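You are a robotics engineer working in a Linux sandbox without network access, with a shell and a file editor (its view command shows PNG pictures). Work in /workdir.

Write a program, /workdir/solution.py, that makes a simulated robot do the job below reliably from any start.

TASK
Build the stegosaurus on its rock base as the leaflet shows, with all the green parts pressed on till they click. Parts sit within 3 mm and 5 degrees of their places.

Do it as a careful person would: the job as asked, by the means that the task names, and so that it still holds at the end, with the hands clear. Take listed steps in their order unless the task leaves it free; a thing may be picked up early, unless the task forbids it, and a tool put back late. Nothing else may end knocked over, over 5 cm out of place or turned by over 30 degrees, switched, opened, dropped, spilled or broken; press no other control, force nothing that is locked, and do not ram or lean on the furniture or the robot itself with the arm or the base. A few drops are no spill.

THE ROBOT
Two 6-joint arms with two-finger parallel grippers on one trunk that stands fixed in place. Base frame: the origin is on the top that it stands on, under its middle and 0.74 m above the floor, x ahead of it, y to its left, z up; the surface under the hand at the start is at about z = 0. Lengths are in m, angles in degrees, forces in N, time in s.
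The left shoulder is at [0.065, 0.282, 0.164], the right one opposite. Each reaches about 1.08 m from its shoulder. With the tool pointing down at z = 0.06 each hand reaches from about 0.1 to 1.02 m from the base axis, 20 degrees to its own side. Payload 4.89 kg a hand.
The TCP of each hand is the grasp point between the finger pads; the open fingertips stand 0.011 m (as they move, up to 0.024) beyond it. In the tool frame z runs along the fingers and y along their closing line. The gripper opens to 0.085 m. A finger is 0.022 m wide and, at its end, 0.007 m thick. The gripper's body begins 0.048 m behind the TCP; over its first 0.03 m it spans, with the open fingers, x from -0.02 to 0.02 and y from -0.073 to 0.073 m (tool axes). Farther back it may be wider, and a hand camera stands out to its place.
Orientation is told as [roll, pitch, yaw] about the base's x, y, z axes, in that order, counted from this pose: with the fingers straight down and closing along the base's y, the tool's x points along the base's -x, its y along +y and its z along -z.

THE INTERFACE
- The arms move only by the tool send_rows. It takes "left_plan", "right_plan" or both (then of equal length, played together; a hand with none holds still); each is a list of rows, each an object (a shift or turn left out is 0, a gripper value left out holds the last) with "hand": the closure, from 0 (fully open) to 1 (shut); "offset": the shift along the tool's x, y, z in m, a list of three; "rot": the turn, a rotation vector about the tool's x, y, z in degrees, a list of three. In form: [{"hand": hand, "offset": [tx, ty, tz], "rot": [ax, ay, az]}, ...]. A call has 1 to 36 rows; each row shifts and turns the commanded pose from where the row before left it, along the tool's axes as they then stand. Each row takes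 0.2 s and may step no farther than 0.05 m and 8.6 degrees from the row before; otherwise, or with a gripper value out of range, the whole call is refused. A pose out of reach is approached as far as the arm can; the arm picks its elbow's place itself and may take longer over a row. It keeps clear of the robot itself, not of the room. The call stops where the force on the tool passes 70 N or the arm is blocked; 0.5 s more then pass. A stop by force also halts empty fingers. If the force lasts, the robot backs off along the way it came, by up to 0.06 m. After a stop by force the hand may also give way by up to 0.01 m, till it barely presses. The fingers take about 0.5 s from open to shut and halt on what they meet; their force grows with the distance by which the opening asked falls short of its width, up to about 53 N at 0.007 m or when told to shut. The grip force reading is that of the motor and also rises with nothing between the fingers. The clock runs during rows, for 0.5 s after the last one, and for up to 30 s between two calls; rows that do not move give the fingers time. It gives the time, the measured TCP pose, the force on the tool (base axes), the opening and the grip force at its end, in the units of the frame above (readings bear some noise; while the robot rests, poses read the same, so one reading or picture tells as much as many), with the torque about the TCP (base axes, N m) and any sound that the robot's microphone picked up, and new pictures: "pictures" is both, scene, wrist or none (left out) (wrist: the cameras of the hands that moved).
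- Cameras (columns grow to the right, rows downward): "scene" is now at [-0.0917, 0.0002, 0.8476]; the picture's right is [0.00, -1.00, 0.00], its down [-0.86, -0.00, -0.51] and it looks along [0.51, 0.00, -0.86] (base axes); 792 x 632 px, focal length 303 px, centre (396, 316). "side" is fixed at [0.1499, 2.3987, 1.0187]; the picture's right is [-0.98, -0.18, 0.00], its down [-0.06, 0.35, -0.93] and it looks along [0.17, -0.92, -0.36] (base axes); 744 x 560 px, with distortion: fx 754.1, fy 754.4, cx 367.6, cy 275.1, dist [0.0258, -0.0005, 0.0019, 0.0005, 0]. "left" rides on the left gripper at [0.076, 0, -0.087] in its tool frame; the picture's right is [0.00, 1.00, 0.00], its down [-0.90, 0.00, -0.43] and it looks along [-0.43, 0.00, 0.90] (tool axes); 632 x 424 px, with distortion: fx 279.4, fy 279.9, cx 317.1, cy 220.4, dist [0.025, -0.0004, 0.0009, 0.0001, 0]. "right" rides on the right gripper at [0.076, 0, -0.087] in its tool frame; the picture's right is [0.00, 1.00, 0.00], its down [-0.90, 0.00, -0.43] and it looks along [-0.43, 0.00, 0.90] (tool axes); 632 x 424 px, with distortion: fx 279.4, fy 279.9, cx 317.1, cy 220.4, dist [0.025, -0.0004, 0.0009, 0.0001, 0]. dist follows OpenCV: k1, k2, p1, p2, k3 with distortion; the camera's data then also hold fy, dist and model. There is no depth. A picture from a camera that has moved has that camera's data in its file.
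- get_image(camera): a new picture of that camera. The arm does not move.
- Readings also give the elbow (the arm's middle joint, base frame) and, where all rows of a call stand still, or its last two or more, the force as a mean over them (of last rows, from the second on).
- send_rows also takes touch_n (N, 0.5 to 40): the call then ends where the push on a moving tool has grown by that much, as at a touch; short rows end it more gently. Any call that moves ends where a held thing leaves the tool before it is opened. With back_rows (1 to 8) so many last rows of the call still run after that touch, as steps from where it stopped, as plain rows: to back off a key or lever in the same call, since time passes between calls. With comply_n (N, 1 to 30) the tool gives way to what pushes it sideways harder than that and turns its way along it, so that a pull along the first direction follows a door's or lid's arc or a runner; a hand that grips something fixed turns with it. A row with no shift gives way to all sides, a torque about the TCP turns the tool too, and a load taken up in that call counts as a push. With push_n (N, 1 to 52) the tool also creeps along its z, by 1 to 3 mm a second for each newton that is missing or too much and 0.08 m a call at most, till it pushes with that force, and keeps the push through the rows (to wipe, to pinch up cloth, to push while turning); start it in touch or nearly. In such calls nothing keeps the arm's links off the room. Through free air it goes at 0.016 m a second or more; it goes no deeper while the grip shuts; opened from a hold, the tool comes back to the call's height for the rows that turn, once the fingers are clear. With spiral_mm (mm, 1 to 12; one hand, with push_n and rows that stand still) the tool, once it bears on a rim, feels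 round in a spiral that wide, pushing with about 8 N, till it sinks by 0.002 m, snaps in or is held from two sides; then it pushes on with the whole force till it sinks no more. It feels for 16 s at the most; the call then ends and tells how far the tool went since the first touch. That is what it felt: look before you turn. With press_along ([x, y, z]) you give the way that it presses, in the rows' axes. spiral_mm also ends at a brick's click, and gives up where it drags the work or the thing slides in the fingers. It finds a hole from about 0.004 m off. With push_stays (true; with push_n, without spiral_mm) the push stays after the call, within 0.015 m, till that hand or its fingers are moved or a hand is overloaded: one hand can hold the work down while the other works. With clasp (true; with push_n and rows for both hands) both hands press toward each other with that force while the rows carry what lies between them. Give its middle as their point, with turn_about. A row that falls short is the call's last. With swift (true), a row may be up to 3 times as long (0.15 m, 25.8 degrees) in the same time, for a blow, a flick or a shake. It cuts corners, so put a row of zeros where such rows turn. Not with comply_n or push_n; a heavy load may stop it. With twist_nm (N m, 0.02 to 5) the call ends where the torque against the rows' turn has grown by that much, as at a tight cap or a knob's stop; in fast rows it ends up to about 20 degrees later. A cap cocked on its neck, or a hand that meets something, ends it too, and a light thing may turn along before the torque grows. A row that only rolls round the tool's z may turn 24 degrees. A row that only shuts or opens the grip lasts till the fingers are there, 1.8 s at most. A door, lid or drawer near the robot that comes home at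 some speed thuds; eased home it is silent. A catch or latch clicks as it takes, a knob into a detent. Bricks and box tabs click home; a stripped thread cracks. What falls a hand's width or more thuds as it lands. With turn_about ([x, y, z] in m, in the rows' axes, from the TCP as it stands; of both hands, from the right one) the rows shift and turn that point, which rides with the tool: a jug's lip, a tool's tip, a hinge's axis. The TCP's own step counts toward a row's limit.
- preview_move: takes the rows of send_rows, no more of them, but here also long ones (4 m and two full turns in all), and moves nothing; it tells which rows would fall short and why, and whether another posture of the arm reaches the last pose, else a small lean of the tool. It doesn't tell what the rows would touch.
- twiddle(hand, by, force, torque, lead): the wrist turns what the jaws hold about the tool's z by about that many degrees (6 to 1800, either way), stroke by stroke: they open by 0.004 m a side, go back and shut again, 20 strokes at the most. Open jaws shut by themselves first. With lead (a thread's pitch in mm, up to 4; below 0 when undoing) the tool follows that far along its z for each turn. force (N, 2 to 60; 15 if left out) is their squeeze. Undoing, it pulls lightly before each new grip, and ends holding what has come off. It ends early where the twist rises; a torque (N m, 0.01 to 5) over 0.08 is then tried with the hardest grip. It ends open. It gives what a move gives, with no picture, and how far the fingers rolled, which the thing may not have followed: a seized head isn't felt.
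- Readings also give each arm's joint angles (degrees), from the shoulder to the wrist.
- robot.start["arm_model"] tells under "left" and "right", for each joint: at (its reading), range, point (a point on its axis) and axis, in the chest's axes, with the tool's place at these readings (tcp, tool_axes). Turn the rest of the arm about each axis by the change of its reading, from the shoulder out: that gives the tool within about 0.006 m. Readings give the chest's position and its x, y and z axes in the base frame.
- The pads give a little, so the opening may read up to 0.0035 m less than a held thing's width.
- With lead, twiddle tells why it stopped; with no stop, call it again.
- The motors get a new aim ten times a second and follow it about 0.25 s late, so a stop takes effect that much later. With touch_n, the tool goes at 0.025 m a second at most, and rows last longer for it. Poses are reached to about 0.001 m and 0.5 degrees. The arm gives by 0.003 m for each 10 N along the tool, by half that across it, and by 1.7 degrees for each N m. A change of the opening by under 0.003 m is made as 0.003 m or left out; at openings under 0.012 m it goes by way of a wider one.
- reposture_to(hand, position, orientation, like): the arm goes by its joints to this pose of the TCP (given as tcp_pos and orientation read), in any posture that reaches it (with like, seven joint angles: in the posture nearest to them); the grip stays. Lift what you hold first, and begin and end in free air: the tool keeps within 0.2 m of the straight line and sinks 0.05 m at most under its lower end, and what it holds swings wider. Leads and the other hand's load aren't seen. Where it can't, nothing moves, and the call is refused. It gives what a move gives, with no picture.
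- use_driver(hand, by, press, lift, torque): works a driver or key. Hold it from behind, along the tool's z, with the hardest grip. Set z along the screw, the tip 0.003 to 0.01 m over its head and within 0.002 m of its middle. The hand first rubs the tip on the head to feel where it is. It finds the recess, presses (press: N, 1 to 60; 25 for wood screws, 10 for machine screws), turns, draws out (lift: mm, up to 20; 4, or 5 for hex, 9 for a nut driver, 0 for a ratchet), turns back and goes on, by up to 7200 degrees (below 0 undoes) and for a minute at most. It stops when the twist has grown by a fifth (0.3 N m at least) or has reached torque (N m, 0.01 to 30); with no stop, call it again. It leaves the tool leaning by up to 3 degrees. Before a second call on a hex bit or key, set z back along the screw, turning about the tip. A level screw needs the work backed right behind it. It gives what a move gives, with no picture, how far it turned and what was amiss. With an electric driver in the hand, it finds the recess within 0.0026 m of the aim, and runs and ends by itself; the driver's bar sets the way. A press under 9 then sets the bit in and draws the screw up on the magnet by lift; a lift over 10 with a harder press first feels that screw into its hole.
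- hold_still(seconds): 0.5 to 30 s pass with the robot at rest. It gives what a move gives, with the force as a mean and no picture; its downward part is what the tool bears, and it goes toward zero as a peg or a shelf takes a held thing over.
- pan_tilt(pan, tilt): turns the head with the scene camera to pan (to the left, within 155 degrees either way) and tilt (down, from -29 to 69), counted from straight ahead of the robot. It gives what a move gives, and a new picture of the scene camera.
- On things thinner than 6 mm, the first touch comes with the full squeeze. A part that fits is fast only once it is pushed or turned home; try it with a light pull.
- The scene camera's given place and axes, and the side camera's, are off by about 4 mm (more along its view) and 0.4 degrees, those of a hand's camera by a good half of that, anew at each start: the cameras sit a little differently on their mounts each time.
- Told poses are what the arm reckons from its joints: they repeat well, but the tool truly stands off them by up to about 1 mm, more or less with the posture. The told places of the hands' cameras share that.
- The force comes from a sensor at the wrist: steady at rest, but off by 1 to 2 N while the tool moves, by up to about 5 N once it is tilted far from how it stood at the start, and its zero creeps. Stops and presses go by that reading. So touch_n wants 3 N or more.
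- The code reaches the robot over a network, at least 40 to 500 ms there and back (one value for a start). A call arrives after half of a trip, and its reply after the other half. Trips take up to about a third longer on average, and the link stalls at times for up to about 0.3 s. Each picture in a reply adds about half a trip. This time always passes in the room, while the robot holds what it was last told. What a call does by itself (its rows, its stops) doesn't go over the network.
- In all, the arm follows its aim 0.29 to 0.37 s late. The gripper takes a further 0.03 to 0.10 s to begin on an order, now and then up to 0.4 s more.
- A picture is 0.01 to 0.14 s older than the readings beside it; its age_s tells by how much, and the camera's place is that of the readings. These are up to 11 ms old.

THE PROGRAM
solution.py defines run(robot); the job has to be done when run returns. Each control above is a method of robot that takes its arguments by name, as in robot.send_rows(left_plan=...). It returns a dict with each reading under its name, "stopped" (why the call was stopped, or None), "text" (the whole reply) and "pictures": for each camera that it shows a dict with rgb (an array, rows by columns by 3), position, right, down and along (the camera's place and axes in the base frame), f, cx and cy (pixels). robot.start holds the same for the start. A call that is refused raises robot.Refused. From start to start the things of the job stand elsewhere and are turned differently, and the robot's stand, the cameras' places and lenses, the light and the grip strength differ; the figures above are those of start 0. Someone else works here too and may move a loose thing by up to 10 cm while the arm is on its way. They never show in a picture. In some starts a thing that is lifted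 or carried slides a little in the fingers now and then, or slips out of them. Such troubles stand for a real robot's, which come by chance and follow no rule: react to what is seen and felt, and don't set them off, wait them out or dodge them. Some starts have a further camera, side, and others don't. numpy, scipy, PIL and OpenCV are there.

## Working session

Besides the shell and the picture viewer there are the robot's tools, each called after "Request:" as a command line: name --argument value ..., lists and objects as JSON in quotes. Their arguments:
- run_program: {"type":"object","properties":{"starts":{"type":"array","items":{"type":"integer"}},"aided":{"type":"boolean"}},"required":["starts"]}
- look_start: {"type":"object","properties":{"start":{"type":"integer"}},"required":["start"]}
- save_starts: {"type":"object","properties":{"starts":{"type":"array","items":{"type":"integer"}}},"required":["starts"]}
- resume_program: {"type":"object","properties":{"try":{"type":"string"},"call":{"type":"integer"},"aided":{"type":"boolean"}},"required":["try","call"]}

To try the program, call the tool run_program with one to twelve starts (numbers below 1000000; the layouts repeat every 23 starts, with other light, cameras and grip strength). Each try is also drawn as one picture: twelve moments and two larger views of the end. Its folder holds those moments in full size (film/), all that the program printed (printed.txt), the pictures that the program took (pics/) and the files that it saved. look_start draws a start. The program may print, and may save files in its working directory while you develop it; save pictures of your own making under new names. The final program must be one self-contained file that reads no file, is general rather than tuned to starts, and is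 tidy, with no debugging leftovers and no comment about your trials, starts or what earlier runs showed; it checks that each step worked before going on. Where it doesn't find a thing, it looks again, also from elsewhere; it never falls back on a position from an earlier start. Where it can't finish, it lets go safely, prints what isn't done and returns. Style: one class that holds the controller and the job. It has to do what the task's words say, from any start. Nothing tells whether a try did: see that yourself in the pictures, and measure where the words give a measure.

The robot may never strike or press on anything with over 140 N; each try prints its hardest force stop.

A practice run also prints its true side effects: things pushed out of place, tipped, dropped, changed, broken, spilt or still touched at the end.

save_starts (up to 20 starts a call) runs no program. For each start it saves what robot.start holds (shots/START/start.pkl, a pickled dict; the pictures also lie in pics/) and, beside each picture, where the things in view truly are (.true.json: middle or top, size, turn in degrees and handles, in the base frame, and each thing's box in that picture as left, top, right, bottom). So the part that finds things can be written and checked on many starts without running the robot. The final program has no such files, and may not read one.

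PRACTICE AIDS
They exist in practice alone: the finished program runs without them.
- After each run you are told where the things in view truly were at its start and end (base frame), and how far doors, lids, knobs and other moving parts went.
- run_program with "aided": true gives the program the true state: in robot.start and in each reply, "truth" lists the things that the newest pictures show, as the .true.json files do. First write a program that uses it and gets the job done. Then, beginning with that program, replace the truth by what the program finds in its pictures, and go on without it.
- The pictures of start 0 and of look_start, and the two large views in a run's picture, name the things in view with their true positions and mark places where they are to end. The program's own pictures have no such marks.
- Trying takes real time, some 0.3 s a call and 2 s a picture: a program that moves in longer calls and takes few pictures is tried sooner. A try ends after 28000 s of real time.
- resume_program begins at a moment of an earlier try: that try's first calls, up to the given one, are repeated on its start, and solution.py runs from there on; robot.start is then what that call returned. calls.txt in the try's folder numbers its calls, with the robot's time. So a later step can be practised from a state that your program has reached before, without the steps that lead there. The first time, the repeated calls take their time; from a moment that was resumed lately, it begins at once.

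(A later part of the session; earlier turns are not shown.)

```bash
cd /workdir && sed -n 100,132p dev/core.py; echo ......; sed -n 420,800p dev/core.py
```

```text
                  along=samples[:, 3:6], rim=samples[:, 6] > 0, middle=middle, colour=colour,
                  radius=norm(corners - middle, axis=1).max(), **facts)


def gap_between(one, pose, other, other_pose):
    """The gap between two shapes; below zero where they meet."""
    into = inv(pose) @ other_pose
    return min(outside(one.planes, apply(into, np.vstack([other.corners, other.points[::5]]))),
               outside(other.planes, apply(inv(into), np.vstack([one.corners, one.points[::5]]))))


def leg(*sections):
    rings = [mirrored(*[(end * x, y, z) for end in (1, -1) for x, y in ((a, b / 2), (0.55 * a, b))])
             for a, b, z in sections]
    circle = np.array([(np.cos(a), np.sin(a)) for a in np.radians(np.arange(0, 360, 30))])
    pin = np.vstack([level(3.1 * circle, 35.9), level(3.1 * circle, 42), level(2.1 * circle, 43)])
    return shape([np.vstack(pair) for pair in zip(rings, rings[1:])] + [pin], colour="green", period=180,
                 grip=Record(x=0, tip=21, turn=90, width=2 * sections[3][0]))


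def plate(colour, tab, half, waist, height):
    blade = mirrored(*[(end * x, y, z) for end in (1, -1)
                       for x, y, z in ((tab, 2.5, 10.4), (half, 2.5, waist), (1.5, 1.5, height))])
    return shape([blade, block(0, 0, 2 * tab, 5, 0, 10.41)], colour=colour, period=180,
                 grip=Record(x=0, tip=14, turn=180, width=5))


def spike():
    prong = np.array([(side * x, y, z) for side in (1, -1) for x, y, z in (
        (2.5, -2, 10), (2.5, 4, 10), (2.5, 4.7, 20.7), (2.5, 10.7, 20.7), (1, 15, 36.4), (1, 17, 36.4))])
    return shape([block(0, 0, 5, 8, 0, 10.01), prong, prong * (1, -1, 1)], colour="ivory", period=180,
                 grip=Record(x=0, tip=13, turn=90, width=5))

......
    along = np.array([unit(b - a) for a, b, count in spans for _ in range(count)])
    grid = np.stack(np.meshgrid(xs, ys, [0]), -1).reshape(-1, 1, 3)
    scores = np.zeros((len(yaws), len(grid)))
    for view in views:
        image = np.log(cv2.GaussianBlur(view.image, (0, 0), 1.0) + 15)
        field = (((cv2.Sobel(image, -1, 1, 0) + 1j * cv2.Sobel(image, -1, 0, 1)) / 8) ** 2).mean(2)
        field = field / (abs(field) + 0.012 ** 2)
        field = np.dstack([field.real, field.imag]).astype(np.float32)
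        for score, yaw in zip(scores, yaws):
            turn = frame(yaw=yaw)
            spots = grid + apply(turn, points)
            at = pixels(view, spots)
            heading = -(unit(pixels(view, spots + apply(turn, along)) - at) @ [1, 1j]) ** 2
            seen = sample(field, at)
            score += (seen[..., 0] * heading.real + seen[..., 1] * heading.imag).mean(1)
    turn, spot = np.unravel_index(scores.argmax(), scores.shape)
    return frame(*grid[spot, 0], yaw=yaws[turn])


def from_table(kind):
    """Whether a kind of part is laid out on the table, not in the rack."""
    return KIT[kind].colour in ("green", "cream")


def middle(thing):
    return apply(thing.pose, KIT[thing.kind].middle)


def over(part):
    """The shift from a standing part's grasp to where the fingertips are clear above it."""
    return frame(z=KIT[part.kind].corners[:, 2].max() - KIT[part.kind].grip.tip + 10)


def way_down(tool, opening, things):
    """The least gap between some things and a hand that comes straight down to a pose."""
    points = np.vstack([apply(thing.pose, KIT[thing.kind].points) for thing in things])
    return min(outside(hand_shape(opening).planes, apply(inv(frame(z=z) @ tool), points)) for z in (0, 25, 50, 75))


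def range_to(thing, eye, target):
    """How far from the eye the line of sight to a target meets a thing."""
    eye, target = apply(inv(thing.pose), [eye, target])
    return cast(KIT[thing.kind].planes, eye, unit(target - eye)[None])[0][0]


def in_line(thing, eye, target):
    """Whether the line of sight to a target meets a thing."""
    return np.isfinite(range_to(thing, eye, target))


# ---------------------------------------------------------------- parts that lie anyhow

def tangent_planes(view, contour):
    """Planes through the camera that touch a blob from all sides."""
    eye = view.camera[:3, 3]
    rays = unit(np.array([point_at(view, pixel, 0) for pixel in contour]) - eye)
    axis = unit(rays.mean(0))
    ways = Rotation.from_rotvec(np.radians(np.arange(0, 360, 20))[:, None] * axis).apply(
        unit(np.cross(axis, (0, 1, 0))))
    normals = unit(ways - ((rays / (rays @ axis)[:, None]) @ ways.T).max(0)[:, None] * axis)
    return np.c_[normals, normals @ eye]


def covered(part, view, contour):
    """The share of a blob that a part's silhouette covers."""
    blob = cv2.fillPoly(np.zeros(view.image.shape[:2], np.uint8), [contour.astype(np.int32)], 1) > 0
    return silhouette(view, KIT[part.kind].solids, part.pose)[blob].mean()


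def poses_between(corners, planes):
    """Some unlike poses in which a shape touches all the planes best."""
    corners = corners[ConvexHull(corners).vertices]

    def rank(turns):
        room = planes[:, 3] - (planes[:, :3] @ turns.as_matrix() @ corners.T).max(2)
        shifts = room @ np.linalg.pinv(planes[:, :3]).T
        order = abs(room - shifts @ planes[:, :3].T).mean(1).argsort()
        return turns[order], shifts[order]

    chance = np.random.default_rng(0)
    turns = rank(Rotation.from_quat(chance.normal(size=(6000, 4))))[0]
    jitter = Rotation.from_rotvec(chance.normal(0, 0.08, (300, 3)))
    poses = []
    for _ in range(16):
        near, shifts = rank(jitter * turns[0])
        poses.append(frame(*shifts[0], *near[0].as_euler("xyz", degrees=True)))
        turns = turns[(turns * turns[0].inv()).magnitude() > 0.45]
    return poses


def rested(kind, pose):
    """The nearest pose in which a part rests on one of its faces, on the table, the rack or the base."""
    model = KIT[kind]
    sides, centre = ConvexHull(model.corners).equations, model.points.mean(0)
    feet = centre - sides[:, :3] * (sides[:, :3] @ centre + sides[:, 3])[:, None]
    normals = sides[(feet @ sides[:, :3].T + sides[:, 3]).max(1) < 1e-6, :3] @ pose[:3, :3].T
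    lowest = normals[normals[:, 2].argmin()]
    turn = np.eye(4)
    turn[:3, :3] = Rotation.from_rotvec(unit(np.cross(lowest, (0, 0, -1))) * np.arccos(min(-lowest[2], 1))).as_matrix()
    pivot = frame(*apply(pose, centre))
    pose = pivot @ turn @ inv(pivot) @ pose
    height = apply(pose, model.corners)[:, 2].min()
    return frame(z=min((0, 10.2, 14), key=lambda floor: abs(floor - height)) - height) @ pose


def pinches(part):
    """(merit, tool pose, width) for the ways to pinch a part between opposite faces."""
    model, far = KIT[part.kind], 1e5
    floor = max(apply(part.pose, model.corners)[:, 2].min(), 0)
    pitch = max(1, model.radius / 30)
    span = np.arange(-model.radius, model.radius, pitch)
    grid = np.stack(np.meshgrid(span, [0], span), -1).reshape(-1, 3)
    normals = model.planes[..., :3].reshape(-1, 3)
    normals = np.unique((normals * np.sign(normals @ (1, 0.3, 0.07))[:, None]).round(3), axis=0) @ part.pose[:3, :3].T
    for normal in unit(normals[abs(normals[:, 2]) < 0.7]):
        across = unit(np.cross(normal, (0, 0, -1)))
        axes = frame(*middle(part))
        axes[:3, :3] = np.c_[across, normal, np.cross(across, normal)]
        into = inv(part.pose) @ axes
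        front, back = (far - cast(model.planes, apply(into, eye), unit(grid - eye) @ into[:3, :3].T)[0]
                       for eye in ((0, far, 0), (0, -far, 0)))
        solid = np.isfinite(front + back)
        cells, front, back = grid[solid], front[solid], back[solid]
        thickness = front + back
        for lean in (0, 20, -20, 45, -45):
            leaning = axes @ frame(pitch=lean)
            x, _, z = apply(frame(pitch=-lean), cells).T
            for shift in np.arange(x.min() - 7, x.max() + 7, 2 * pitch) if leaning[2, 2] < -0.65 else ():
                aside = abs(x - shift)
                between = aside < 12
                for depth in pinch_depths(leaning, shift, z[between], front[between], back[between], floor):
                    padded = between & (z < depth + 1)
                    high, low = front[padded].max(), back[padded].max()
                    touched = (aside < 10) & (z < depth - 0.5) & (thickness > high + low - 0.6)
                    area = touched.sum() * pitch ** 2
                    wedge = thickness[(aside < 18) & (z < depth + 7)].max() - thickness[padded].max()
                    if area >= 4 and wedge < 2.2 and high + low < 72:
                        merit = min(area, 40) / 10 - abs(cells[touched, 0].mean()) / 15 - 10 * (1 + leaning[2, 2])
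                        tool = leaning @ frame(shift, (high - low) / 2, depth - reach(high + low))
                        for flip in (0, 180):
                            yield merit - wedge, tool @ frame(yaw=flip), round(high + low)


def pinch_depths(axes, shift, z, front, back, floor):
    """How far along their axis the fingertips may go past a part: down to the floor, and less."""
    half = (front.max() + back.max()) / 2 + 12
    tips = apply(axes, block(shift, (front.max() - back.max()) / 2, 22, 2 * half, 0, 0))
    deepest = min((tips[:, 2].min() - floor - 1) / -axes[2, 2], z.min() + 30)
    return [depth for depth in deepest - np.array([0, 5, 12]) if depth > z.min() + 2]


def can_stand(tool, width):
    """Whether a part can be stood on the table with the tool at this pose relative to it."""
    return tool[2, 2] < -0.64 and apply(tool, hand_shape(width + 8).corners)[:, 2].min() > -1


# ---------------------------------------------------------------- the job

def step(name, kind, hand, parent, x, y, z, depth, aid=None):
    return Record(name=name, kind=kind, hand=hand, parent=parent, seat=frame(x, y, z), depth=depth, aid=aid)


# The leaflet's steps: what goes where on what, how deep it sinks in, and how the other hand keeps the
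# model from tipping meanwhile (by pressing on its back with so many newtons, or by holding its head).
STEPS = [
    step("plaque", "plaque", "left", "base", 0, -46, 6, 8),
    step("first front leg", "thin leg", "right", "base", -45, -13.5, 14, 6),
    step("second front leg", "thin leg", "right", "base", -45, 13.5, 14, 6),
    step("first hind leg", "thick leg", "right", "base", 45, -19, 14, 6),
    step("second hind leg", "thick leg", "right", "base", 45, 19, 14, 6),
    step("belly", "belly", "right", "base", 0, 0, 50, 7),
    step("back", "back", "right", "belly", 0, 0, 24, 6),
    step("neck", "neck", "right", "belly", -71, 0, 24, 6, 25),
    step("tail", "tail", "left", "belly", 71, 0, 24, 6, 25),
    step("head", "head", "right", "neck", -73, 0, 5, 6, 50),
    step("front orange plate", "orange plate", "left", "back", -38, 0, 23, 10, "head"),
    step("red plate", "red plate", "left", "back", 0, 0, 27, 10, "head"),
    step("hind orange plate", "orange plate", "left", "back", 38, 0, 23, 10, "head"),
    step("pink neck plate", "pink plate", "left", "neck", -40, 0, 10, 10, "head"),
    step("yellow neck plate", "yellow plate", "left", "neck", -12, 0, 14, 10, "head"),
    step("yellow tail plate", "yellow plate", "left", "tail", 16, 0, 14, 10, "head"),
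    step("pink tail plate", "pink plate", "left", "tail", 46, 0, 11.5, 10, "head"),
    step("inner spike", "spike", "left", "tail", 76, 0, 9, 10, "head"),
    step("outer spike", "spike", "left", "tail", 104, 0, 6.5, 10, "head"),
]
HAND = {each.kind: each.hand for each in STEPS}
PLACES = {"base": np.eye(4)}  # the pose of each part on the base
for each in STEPS:
    PLACES[each.name] = PLACES[each.parent] @ each.seat
SIDE = {"left": 1, "right": -1}
OTHER = {"left": "right", "right": "left"}
HIGH = 320.0  # the height of the TCP for looking over the table and for waiting
# How far ahead, how far to its own side and how far turned a hand looks over the table.
LOOKOUTS = ((460, 240, 0), (440, 240, 50), (570, 300, 0), (420, 380, 0), (560, 120, 0), (600, 440, 0))
WAITING = ((400, 470), (490, 470), (500, 330), (440, 300), (470, 240))
AREAS = {"base": ((360, 660), (-230, 150)), "rack": ((380, 680), (80, 480))}
NEARLY_HOME = 2.8  # the height over its seat up to which a part is surely in it
SEEN = 0.5  # the share of a thing's edges that must be found where its pose puts them

# How far a pose may be off, along and about the axes of the table or the tool, before it is fitted to pictures.
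ON_TABLE = (5, 5, 0.5, 0.2, 0.2, 8)
ON_MODEL = (1.5, 1.5, 0.8, 0.3, 0.3, 1.5)
IN_HAND = (1.5, 1.5, 0.5, 1.5, 1.5, 2)
SLID = (4, 1, 4, 2, 8, 3)
ROUGH = (6, 6, 4, 0.4, 0.4, 8)
RESTING = (5, 5, 0.1, 0.1, 0.1, 12)
OFFERED = (2, 2, 2, 4, 4, 4)
ANYHOW = (4, 4, 4, 12, 12, 12)
MOUNT = (3, 3, 3, 0.4, 0.4, 0.4)


class Builder:
    """The controller of both arms, and the job. A step that goes wrong raises RuntimeError."""

    def __init__(self, robot):
        self.robot = robot
        self.start = self.reply = robot.start
        self.mount = {hand: inv(self.tool(hand)) @ camera_pose(robot.start["pictures"][hand]) for hand in SIDE}
        self.mount_error = {hand: np.eye(4) for hand in SIDE}
        self.tint = {}
        self.loose = []
        self.built = {}
        self.rack = None
        self.stray = None
        self.tried = []
        self.aside = []
        self.leaflet = Record(kind="leaflet", pose=None, home=None)
        self.held = {hand: None for hand in SIDE}
        self.aid = {hand: None for hand in SIDE}
        self.clicked = False
        self.silent = []

    def things(self):
        return [*self.loose, *self.aside, *self.built.values(), *([self.rack] if self.rack else [])]

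    def planned(self, steps):
        """The parts of some steps, where they will stand on the model."""
        return [Record(kind=each.kind, pose=self.built["base"].pose @ PLACES[each.name]) for each in steps]

    def forget(self, part):
        for things in (self.loose, self.aside):
            things[:] = [thing for thing in things if thing is not part]

    def make_stray(self, part):
        """Notes a part as the one that has to be found afresh and stood up before it is taken."""
        self.forget(part)
        self.stray = part

    def lose(self, hand):
        """Notes that the hand's part is now astray, somewhere below the hand."""
        self.stray, self.held[hand] = self.held[hand], None
        self.stray.pose = self.tool(hand) @ self.stray.pose

    # ------------------------------------------------------------ moving

    def tool(self, hand):
        return frame(*1000 * np.array(self.reply[hand + "_tcp_pos"]), *self.reply[hand + "_orientation"]) @ DOWN

    def opening(self, hand):
        return 1000 * self.reply[hand + "_opening"]

    def send(self, hand, rows, **options):
        """Plays rows; returns whether they were ended by the touch or the fit that they felt for."""
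        for first in range(0, len(rows), 36):
            chunk = {k: v for k, v in options.items() if k != "pictures" or first + 36 >= len(rows)}
            self.reply = self.robot.send_rows(**{hand + "_plan": rows[first:first + 36]}, **chunk)
            self.clicked |= "snap" in self.reply["text"]
            part = self.held[hand]
            if part is not None and ("left the tool" in self.reply["text"] or self.opening(hand) < 1.5):
                self.lose(hand)
                self.grip(hand, part.width + 9)
                raise RuntimeError(f"the {part.kind} slipped out of the fingers")
            if "out of reach" in self.reply["text"]:
                raise RuntimeError(f"the {hand} hand fell short")
            reason = self.reply["stopped"]
            if reason and ("touch_n" in options or "spiral_mm" in options):
                return True
            if reason:
                if "blocked" in reason:
                    self.back_off(hand, rows[:first + int(re.search(r"\d+", reason)[0])])
                raise RuntimeError(reason)
        return False

    def back_off(self, hand, played):
        """Takes back the last of the rows that were played."""
        rows = [{key: [-value for value in row[key]] for key in row if key != "hand"} for row in played[:-3:-1]]
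        self.reply = self.robot.send_rows(**{hand + "_plan": rows})

    def way(self, hand, goals, stride, swing):
        """Poses along straight lines through the goals, turning the way that the wrist allows."""
        here, poses = unframe(self.tool(hand) @ DOWN), [self.tool(hand)]
        free_yaw = here[5] - SIDE[hand] * self.reply[hand + "_joint angles"][-1]
        for goal in goals:
            there = unframe(goal @ DOWN)
            there[5] = free_yaw + wrap(there[5] - free_yaw)
            way = there - here
            if abs(way).max() > 0.01:
                count = int(max(norm(way[:3]) / stride, abs(way[3:]).sum() / swing)) + 1
                poses += [frame(*here + way * k / count) @ DOWN for k in range(1, count + 1)]
                here = there
        return poses

    def rows(self, hand, goals, stride=45.0, swing=8.4):
        poses = self.way(hand, goals, stride, swing)
        changes = [inv(before) @ after for before, after in zip(poses, poses[1:])]
        return [{"offset": (change[:3, 3] / 1000).tolist(),
                 "rot": Rotation.from_matrix(change[:3, :3]).as_rotvec(degrees=True).tolist()} for change in changes]

    def reaches(self, hand, *goals):
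        reply = self.robot.preview_move(**{hand + "_plan": self.rows(hand, goals, 150, 35) or [{}]})
        return "short" not in reply["text"]

    def move(self, hand, *goals, opening=None, stride=45.0, still=0, **options):
        if len(goals) > 1 and not self.reaches(hand, *goals):
            raise RuntimeError(f"a place is out of the {hand} hand's reach")
        rows = self.rows(hand, goals, stride) + [{} for _ in range(still)] or [{}]
        if opening is not None:
            rows[0]["hand"] = float(np.clip(1 - opening / STROKE, 0, 1))
        return self.send(hand, rows, **options)

    def grip(self, hand, opening):
        self.move(hand, opening=opening, still=2)

    def rise(self, hand, height, **options):
        self.move(hand, frame(z=height) @ self.tool(hand), stride=12, **options)

    def push(self, hand, force, seconds, **options):
        """Presses straight down, however the tool leans."""
        down = (-self.tool(hand)[2, :3]).tolist()
        return self.send(hand, [{} for _ in range(round(5 * seconds))], push_n=force, press_along=down, **options)

    def flying_height(self, hand, *poses):
        """The least height of the TCP at which the hand and its load clear what stands along a path."""
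        load = self.held[hand]
        hanging = np.array([(0, 60, 25), (0, -60, 25)]) if load is None else apply(load.pose, KIT[load.kind].corners)
        below = max(-(hanging @ pose[2, :3]).min() for pose in poses)
        path = np.vstack([np.linspace(a[:2, 3], b[:2, 3], 12) for a, b in zip(poses, poses[1:])])
        top = 56.0
        for thing in self.things():
            points = apply(thing.pose, KIT[thing.kind].points[::4])
            near = norm(points[:, None, :2] - path, axis=2).min(1) < max(60, norm(hanging[:, :2], axis=1).max() + 25)
            top = points[near, 2].max(initial=top)
        return top + below + 15

    def route(self, hand, goal):
        """The way to a pose: up, round the leaflet, over all else that stands, and down."""
        here = self.tool(hand)
        front = apply(self.leaflet.pose, KIT["leaflet"].corners)[:, 0].max() + 70
        path = [here, goal]
        if norm((goal - here)[:2, 3]) > 90:
            path[1:1] = [frame(max(0, front - pose[0, 3])) @ pose for pose in path]
        height = self.flying_height(hand, *path)
        heights = np.maximum(height, [here[2, 3]] * (len(path) // 2) + [goal[2, 3]] * (len(path) // 2))
        return [frame(z=z - pose[2, 3]) @ pose for z, pose in zip(heights, path)] + [goal]

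    def clearance(self, tool, opening, *ignored):
        """The gap between the hand and the things around it, on its way down to a pose."""
        things = [thing for thing in self.things() + [self.leaflet] if all(thing is not other for other in ignored)]
        return way_down(tool, opening, things)

    def room(self, hand, pose):
        """The gap between an arm and the leaflet with the tool at a pose."""
        return leaflet_gap(self.leaflet.pose, arm_spheres(self.start, hand, pose))

    def can_go(self, hand, goal, *then):
        """Whether the hand can go to a pose, and on to some more, with its arm clear of the leaflet."""
        path = self.route(hand, goal) + list(then)
        margin = min(8, self.room(hand, self.tool(hand)) - 2)
        return (all(self.room(hand, pose) > margin for pose in self.way(hand, path, 80, 35)[::-1])
                and self.reaches(hand, *path))

    def park(self, hand, wide=False, slid_to=None):
        """Has the hand wait at its own side, clear of the leaflet; wide, so that the other may cross the middle."""
        if self.held[hand]:
            goal = frame(z=25) @ self.free_place(hand, 180 + SIDE[hand] * self.built["base"].pose[1, 3])
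        else:
            stands = [pose for pose in (self.leaflet.pose, slid_to) if pose is not None]
            spots = [frame(x, SIDE[hand] * y, HIGH) @ DOWN for x, y in WAITING if wide or y < 400]
            goal = max(spots, key=lambda spot: min(
                20, *(leaflet_gap(stand, arm_spheres(self.start, hand, spot)) for stand in stands)))
        if norm((goal - self.tool(hand))[:3, 3]) > 10:
```

```bash
cd /workdir && sed -n 800,1180p dev/core.py
```

```text
        if norm((goal - self.tool(hand))[:3, 3]) > 10:
            self.move(hand, *self.route(hand, goal))

    # ------------------------------------------------------------ seeing

    def view_of(self, name):
        picture = self.reply["pictures"][name]
        image = cv2.GaussianBlur(picture["rgb"].astype(np.float32), (0, 0), 0.6)
        if name not in self.tint:
            self.tint[name] = np.median(((image + 4) / (image[..., 1:2] + 4)).reshape(-1, 3), axis=0)
        view = Record(hand=name, image=image, grey=self.tint[name] * np.median(image[:260, :, 1] + 4),
                      camera=camera_pose(picture), focal=np.array([picture["f"], picture.get("fy", picture["f"])]),
                      centre=np.array([picture["cx"], picture["cy"]]) - 0.5,
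                      dist=picture.get("dist", np.zeros(5)))
        if name in SIDE:
            view.tool = self.tool(name)
            view.told = view.tool @ self.mount[name]
            view.camera = view.told @ self.mount_error[name]
            view.gripper = faces(gripper(self.opening(name)))
        return view

    def look(self, hand, *goals, opening=None):
        self.move(hand, *goals, opening=opening, still=2, pictures="wrist")
        return self.view_of(hand)

    def surveys(self, hand, first=0):
        """Views over the table, one from each lookout that the leaflet leaves free."""
        for index, (x, y, yaw) in enumerate(LOOKOUTS[first:], first):
            goal = frame(x, SIDE[hand] * y, HIGH, pitch=15, yaw=SIDE[hand] * yaw) @ DOWN
            if index == 0 or self.room(hand, goal) > 12:
                yield self.look(hand, *self.route(hand, goal), opening=None if self.held[hand] else STROKE)

    def blockers(self, view, thing, pose):
        """What may hide a thing from a view."""
        found = [(view.gripper, view.tool)]
        load = self.held[view.hand]
        if load is not None and load is not thing:
            found.append((KIT[load.kind].planes, view.tool @ load.pose))
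        eye, target = view.camera[:3, 3], apply(pose, KIT[thing.kind].middle)
        sight = eye + (target - eye) * np.linspace(0, 1, 12)[:, None]
        for other in self.things():
            model = KIT[other.kind]
            if other is not thing and norm(sight - middle(other), axis=1).min() < model.radius + KIT[thing.kind].radius:
                found.append((model.planes, other.pose))
        return found

    def fit(self, thing, views, spread, radii=(5, 3, 2), calibrate=False):
        """Moves a thing's pose onto the edges in the views; returns the share of its edges that were found."""
        model, hand = KIT[thing.kind], views[0].hand
        carriers = [view.tool if thing is self.held[hand] else np.eye(4) for view in views]
        axes = np.eye(12)
        axes[:6, :6] = np.kron(np.eye(2), thing.pose[:3, :3])
        trust = axes.T @ np.diag(1 / np.r_[spread, MOUNT if calibrate else np.full(6, 1e-4)] ** 2) @ axes
        prior = thing.pose, np.eye(4) if calibrate else self.mount_error[hand]
        for radius in radii:
            matches = []
            for view, carrier in zip(views, carriers):
                view.camera = view.told @ self.mount_error[hand]
                pose = carrier @ thing.pose
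                index, outline = visible_edges(view, thing.kind, pose, self.blockers(view, thing, pose))
                if len(index):
                    points = model.points[index]
                    at = pixels(view, apply(pose, points))
                    along = unit(pixels(view, apply(pose, points + 0.1 * model.along[index])) - at)
                    worth = np.where(outline, 1.0, 0.3)
                    matches.append((view, carrier, points, worth, *find_edges(view, at, along, radius)))
            if not matches:
                return 0.0
            for _ in range(3):
                matrix = trust
                pull = trust @ np.r_[unframe(inv(prior[0]) @ thing.pose),
                                     unframe(inv(prior[1]) @ self.mount_error[hand])]
                found = expected = 0.0
                for view, carrier, points, worth, edges, normals, weights in matches:
                    to_camera = inv(view.told @ self.mount_error[hand]) @ carrier @ thing.pose
                    local = apply(to_camera, points)
                    miss = ((project(view, local) - edges) * normals).sum(1)
                    slope = view.focal * normals / local[:, 2:]
                    slope = np.c_[slope, -(slope * local[:, :2]).sum(1) / local[:, 2]]
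                    own = slope @ to_camera[:3, :3]
                    jacobian = np.c_[own, np.radians(np.cross(points, own)),
                                     -slope, -np.radians(np.cross(local, slope))]
                    weight = worth * weights / (1 + (miss / (0.2 * radius)) ** 2) / 0.6 ** 2
                    matrix = matrix + jacobian.T @ (jacobian * weight[:, None])
                    pull = pull + jacobian.T @ (weight * miss)
                    found += (worth * np.exp(-(miss / 0.8) ** 2) * (weights > 0.15)).sum()
                    expected += worth.sum()
                change = -np.linalg.solve(matrix, pull)
                thing.pose = thing.pose @ frame(*change[:6])
                if calibrate:
                    self.mount_error[hand] = self.mount_error[hand] @ frame(*change[6:])
        return found / max(expected, 10)

    def agreement(self, thing, view):
        """The share of a thing's edges that a view shows at about its pose."""
        pose = thing.pose
        share = self.fit(thing, [view], (0.3, 0.3, 0.3, 0.2, 0.2, 0.3), (2,))
        thing.pose = pose
        return share

    def fit_best(self, thing, views, spread, guesses, radii=(8, 4, 2), enough=1.0):
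        """As fit, from each of some first guesses in turn until one is good enough."""
        results = []
        for thing.pose in guesses:
            results.append((self.fit(thing, views, spread, radii), thing.pose))
            if results[-1][0] > enough:
                break
        share, thing.pose = max(results, key=lambda result: result[0])
        return share

    def search(self, thing, views, spread):
        """As fit, for a thing that may stand some way off."""
        guesses = [thing.pose @ frame(x, y) for x, y in product((0, 5, -5), repeat=2)]
        return self.fit_best(thing, views, spread, guesses, enough=0.66)

    def fit_either_way(self, thing, views, spread):
        """As fit, for a thing that looks much the same from both ends."""
        turned = thing.pose @ frame(2 * KIT[thing.kind].middle[0], yaw=180)
        return self.fit_best(thing, views, spread, (thing.pose, turned), (5, 3, 2))

    def fit_in_slot(self, part, views):
        """As fit, for a part that stands in a slot, where it may be wedged askew."""
        share, straight = self.fit(part, views, ON_MODEL, (3, 2)), part.pose
        if share < 0.8:
            guesses = [straight @ frame(pitch=pitch) for pitch in (12, -12)]
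            if self.fit_best(part, views, ANYHOW, guesses, (5, 3, 2)) < share + 0.08 or part.pose[2, 2] > 0.994:
                part.pose = straight

    def fit_leg(self, leg, views):
        """As fit, for a leg whose kind and turn are not known yet."""
        x, y = leg.pose[:2, 3]
        results = []
        for leg.kind in ("thin leg", "thick leg"):
            for yaw in range(0, 180, 20):
                leg.pose = frame(x, y, yaw=yaw)
                results.append((self.fit(leg, views, (2, 2, 0.3, 0.2, 0.2, 8), (4, 2)), leg.kind, leg.pose))
        share, leg.kind, leg.pose = max(results, key=lambda result: result[0])
        return share

    def take_stock(self, view):
        """Notes the loose parts that a view shows standing on the table."""
        eye = view.camera[:3, 3]
        for kind, pose, _ in standing_parts(view):
            part = Record(kind=kind, pose=pose)
            if any(in_line(thing, eye, middle(part)) for thing in (self.leaflet, *self.built.values())):
                continue
            known = [thing for thing in self.loose if norm(middle(thing) - middle(part)) < 22]
            part.range = norm(middle(part) - eye)
            if any(thing.range < part.range and norm(middle(thing) - middle(part)) < 6 for thing in known):
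                continue
            for thing in known:
                self.forget(thing)
            part.share = self.fit_leg(part, [view]) if "leg" in kind else self.fit_either_way(part, [view], ON_TABLE)
            self.loose += [part] if part.share > 0.35 else known

    def take_rack_stock(self, view):
        """Notes which parts stand in the rack's slots."""
        self.loose = [thing for thing in self.loose if from_table(thing.kind)]
        masks = {kind: colour_mask(view, KIT[kind].colour) for kind in HAND if not from_table(kind)}
        found = []
        for place in RACK_SLOTS:
            parts = [Record(kind=kind, pose=self.rack.pose @ place, share=0, range=0) for kind in masks]
            for part in parts:
                drawn = silhouette(view, KIT[part.kind].solids, part.pose)
                if part.kind == "spike" or masks[part.kind][drawn].sum() > 0.4 * drawn.sum():
                    part.share = self.fit(part, [view], (0.5, 0.5, 0.3, 1, 1, 1), (3, 2))
            found.append(max(parts, key=lambda part: part.share))
        self.loose += [part for part in found if part.share > SEEN]

    def locate(self, thing, views):
        """Finds the base or the rack afresh, in the first of the views that shows it."""
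        xs, ys = (np.arange(*limits, 5) for limits in AREAS[thing.kind])
        before = thing.pose
        for view in views:
            thing.pose = find_outline([view], thing.kind, xs, ys, range(0, KIT[thing.kind].period, 4))
            if thing.kind == "base":
                self.follow(thing)
            found = self.fit_either_way(thing, [view], ROUGH) > SEEN or self.search(thing, [view], ROUGH) > SEEN
            thing.pose = frame(z=-thing.pose[2, 3]) @ upright(thing.pose) if found else before
            if thing.kind == "base":
                self.follow(thing)
            if found:
                return
        raise RuntimeError(f"the {thing.kind} is not to be seen")

    def follow(self, part):
        """Moves all that is built along with one part whose pose has been measured."""
        x, y, _, _, _, yaw = unframe(upright(part.pose) @ inv(part.place))
        for other in self.built.values():
            if other is not part:
                other.pose = frame(x, y, yaw=yaw) @ other.place

    def measure_model(self, name, views):
        """Fits a part of the model to the views; returns whether it was found about where it was."""
        part = self.built[name]
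        before = part.pose
        if self.search(part, views, ON_MODEL) < SEEN:
            part.pose = before
            return False
        self.follow(part)
        return True

    def find_model(self, hand):
        self.locate(self.built["base"], self.surveys(hand))

    # ------------------------------------------------------------ getting ready

    def find_leaflet(self):
        """Measures where the leaflet stands; returns each hand's view over the table."""
        self.move("left", pictures="scene")
        scene = self.view_of("scene")
        self.leaflet.pose = find_outline(
            [scene], "leaflet", np.arange(180, 420, 5), np.arange(-240, 241, 8), range(66, 116, 2))
        views = {hand: next(self.surveys(hand)) for hand in SIDE}
        x, y, _, _, _, yaw = unframe(self.leaflet.pose)
        self.leaflet.pose = find_outline([scene, *views.values()], "leaflet", x + np.arange(-12, 13, 2),
                                         y + np.arange(-90, 91, 3), yaw + np.arange(-3, 3.1, 0.5))
        return views

    def prepare(self):
        views = self.find_leaflet()
        self.leaflet.home = self.leaflet.pose
        self.rack = Record(kind="rack", pose=np.eye(4))
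        self.built["base"] = Record(kind="base", pose=np.eye(4), place=np.eye(4))
        self.locate(self.rack, chain([views["left"]], self.surveys("left", 1)))
        self.locate(self.built["base"], chain([views["right"]], self.surveys("right", 1)))
        for view in chain(views.values(), islice(self.surveys("right", 1), 1)):
            self.take_stock(view)
        self.make_room()
        for hand in ("right", "left"):
            self.park(OTHER[hand])
            self.calibrate(hand)

    def calibrate(self, hand):
        """Finds how the hand's camera truly sits, from views all round the base."""
        base = self.built["base"]
        for _ in range(3):
            x, y = base.pose[:2, 3]
            views, places = [], []
            for z, pitch, yaw in ((110, 0, 100), (75, -12, 35), (75, 12, -30), (75, -12, -90), (75, 0, -145)):
                goal = frame(x, y, z, pitch=pitch, yaw=SIDE[hand] * yaw) @ DOWN
                views.append(self.look(hand, *([goal] if views else self.route(hand, goal))))
                if self.search(base, views[-1:], ROUGH) < 0.4:
                    break
                places.append(base.pose[:3, 3])
            else:
                matrix = np.vstack([np.c_[np.eye(3, 2), -view.told[:3, :3]] for view in views])
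                x, y, *shift = np.linalg.lstsq(matrix, np.concatenate(places), rcond=None)[0]
                base.pose, self.mount_error[hand] = frame(x, y, yaw=unframe(base.pose)[5]), frame(*shift)
                self.fit(base, views, ON_TABLE, (4, 3, 2), calibrate=True)
                if all(self.agreement(base, view) > SEEN for view in views):
                    return
            self.mount_error[hand] = np.eye(4)
            self.find_model(hand)
        raise RuntimeError(f"the {hand} camera could not be calibrated")

    def working_poses(self):
        """(hand, pose) for the places that the job takes the hands to."""
        base = self.built["base"].pose
        spots = [(HAND[part.kind], *middle(part)[:2], 27) for part in self.loose]
        spots += [("left", *(self.rack.pose @ place)[:2, 3], 40) for place in RACK_SLOTS]
        for side in (1, -1):
            spots += [("right", *apply(base, (x, side * 40, z))) for x, z in ((45, 55), (-45, 55), (-144, 100))]
            spots += [("left", *apply(base, (x, side * 46, z))) for x, z in ((0, 45), (-111, 120), (175, 110))]
        holding = base @ PLACES["head"] @ head_grip(35) @ frame(z=-55)
        return [(hand, frame(x, y, z) @ DOWN) for hand, x, y, z in spots] + [("right", holding)]

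    def better_place(self):
        """Where to slide the leaflet's stand if it is in the way of an arm, else None."""
        spheres = np.vstack([arm_spheres(self.start, hand, pose) for hand, pose in self.working_poses()])
        here = self.leaflet.pose
        gap = leaflet_gap(here, spheres)
        if gap > 10:
            return None
        points = apply(inv(here), np.vstack([apply(thing.pose, KIT[thing.kind].points) for thing in self.things()]))
        options = []
        for along, back in product(range(-160, 161, 10), (0, 15, -15, 30, -30)):
            swept = faces([np.vstack([block(0, 90, 420, 180, -1, 60) + end for end in (0, (along, back, 0))])])
            room = min(leaflet_gap(here @ frame(along, back), spheres), 2 * outside(swept, points))
            options.append((min(room, 24) - 0.03 * np.hypot(along, back) - 0.05 * abs(back), room, along, back))
        _, room, along, back = max(options)
        return here @ frame(along, back) if room > gap + 8 else None

    def make_room(self):
        for _ in range(3):
            goal = self.better_place()
            if goal is None:
                return
            self.slide_leaflet(goal)

    def slide_leaflet(self, goal):
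        """Takes the leaflet by its top edge and slides it, with its stand, to a pose."""
        hand = "left" if (self.leaflet.pose + goal)[1, 3] < 0 else "right"
        side = SIDE[hand]
        for each in SIDE:
            self.park(each, slid_to=goal)
        for lean, along in product((30, 15, 45, 0), (110, 60, 150, 190)):
            grip = BOARD @ frame(side * along, 1.5, 300, pitch=side * lean) @ frame(yaw=90 - 90 * side) @ DOWN
            first, last = self.leaflet.pose @ grip, goal @ grip
            before, after = frame(z=70) @ first, frame(z=70) @ last
            ahead = frame(420 - before[0, 3], z=30) @ before
            if self.reaches(hand, ahead, before, first, last, after):
                break
        else:
            raise RuntimeError("the leaflet is out of reach")
        self.move(hand, ahead, before, opening=60)
        if not self.move(hand, first, stride=10, touch_n=5):
            self.grip(hand, 0)
            self.move(hand, last, stride=6)
            self.leaflet.pose = goal
            self.grip(hand, 60)
        after = frame(z=70) @ self.tool(hand)
        self.move(hand, after, frame(420 - after[0, 3], z=30) @ after)
        self.park(hand)
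        self.find_leaflet()

    # ------------------------------------------------------------ taking a part

    def find_on_table(self, hand, kind):
        """A standing part of a kind, and a view of it from close by."""
        last_seen = [thing for thing in self.loose if thing.kind == kind]
        for overview in chain([None], self.surveys(hand)):
            if overview:
                self.take_stock(overview)
            for _ in range(4):
                guesses = [thing for thing in self.loose if thing.kind == kind
                           or "leg" in kind and "leg" in thing.kind and thing.range > 300]
                if not guesses:
                    break
                guess = min(guesses, key=lambda thing: (thing.kind != kind, -thing.share))
                x, y, _ = middle(guess)
                yaw = (90 if KIT[kind].period == 180 else unframe(guess.pose)[5]) - KIT[kind].grip.turn
                view = self.look(hand, *self.route(hand, frame(max(x, 300), y, 120, yaw=yaw) @ DOWN), opening=STROKE)
                self.forget(guess)
                self.take_stock(view)
                for part in self.loose:
                    if part.kind == kind and part.share > SEEN and norm(middle(part) - middle(guess)) < 22:
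                        return part, view
        self.stray = Record(kind=kind, pose=(last_seen + [self.built["base"]])[0].pose)
        raise RuntimeError(f"no standing {kind} is to be seen")

    def view_rack(self, hand, shift):
        """Takes stock of the rack from above a place along it; returns the view."""
        for _ in range(3):
            x, y, _, _, _, yaw = unframe(self.rack.pose @ frame(shift))
            goal = frame(x, y, 130, yaw=wrap(yaw - 90, 180)) @ DOWN
            view = self.look(hand, *self.route(hand, goal), opening=STROKE)
            if self.search(self.rack, [view], ON_TABLE) > 0.45:
                self.take_rack_stock(view)
                return view
            self.locate(self.rack, self.surveys(hand))
        raise RuntimeError("the rack is not to be seen")

    def find_in_rack(self, hand, kind):
        """A part of a kind in the rack, and a view of it."""
        for shift in (0, 40, -40):
            view = self.view_rack(hand, shift)
            parts = [part for part in self.loose if part.kind == kind]
            if parts:
                return max(parts, key=lambda part: part.share), view
        self.stray = Record(kind=kind, pose=self.rack.pose)
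        raise RuntimeError(f"no {kind} is to be seen in the rack")

    def line_up(self, part):
        """Of the two poses of a part that is alike at both ends, chooses the one that faces as the base does."""
        if KIT[part.kind].period == 180 and (inv(part.pose) @ self.built["base"].pose)[0, 0] < 0:
            part.pose = part.pose @ frame(yaw=180)

    def grasp(self, part, lean):
        """The tool's pose for taking a standing part."""
        grip = KIT[part.kind].grip
        x, y, z = apply(part.pose, (grip.x, 0, grip.tip + 11 * np.sin(np.radians(abs(lean)))))
        return frame(x, y, z, pitch=lean, yaw=unframe(part.pose)[5] - grip.turn) @ frame(z=reach(grip.width)) @ DOWN

    def choose_grasp(self, hand, part):
        """The lean and opening with which the hand gets at a standing part best, or None."""
        options = []
        for lean, margin in product((0, 15, -15, 30, -30), (14, 9)):
            opening = KIT[part.kind].grip.width + margin
            gap = self.clearance(self.grasp(part, lean), opening, part)
            if gap > -3:
```

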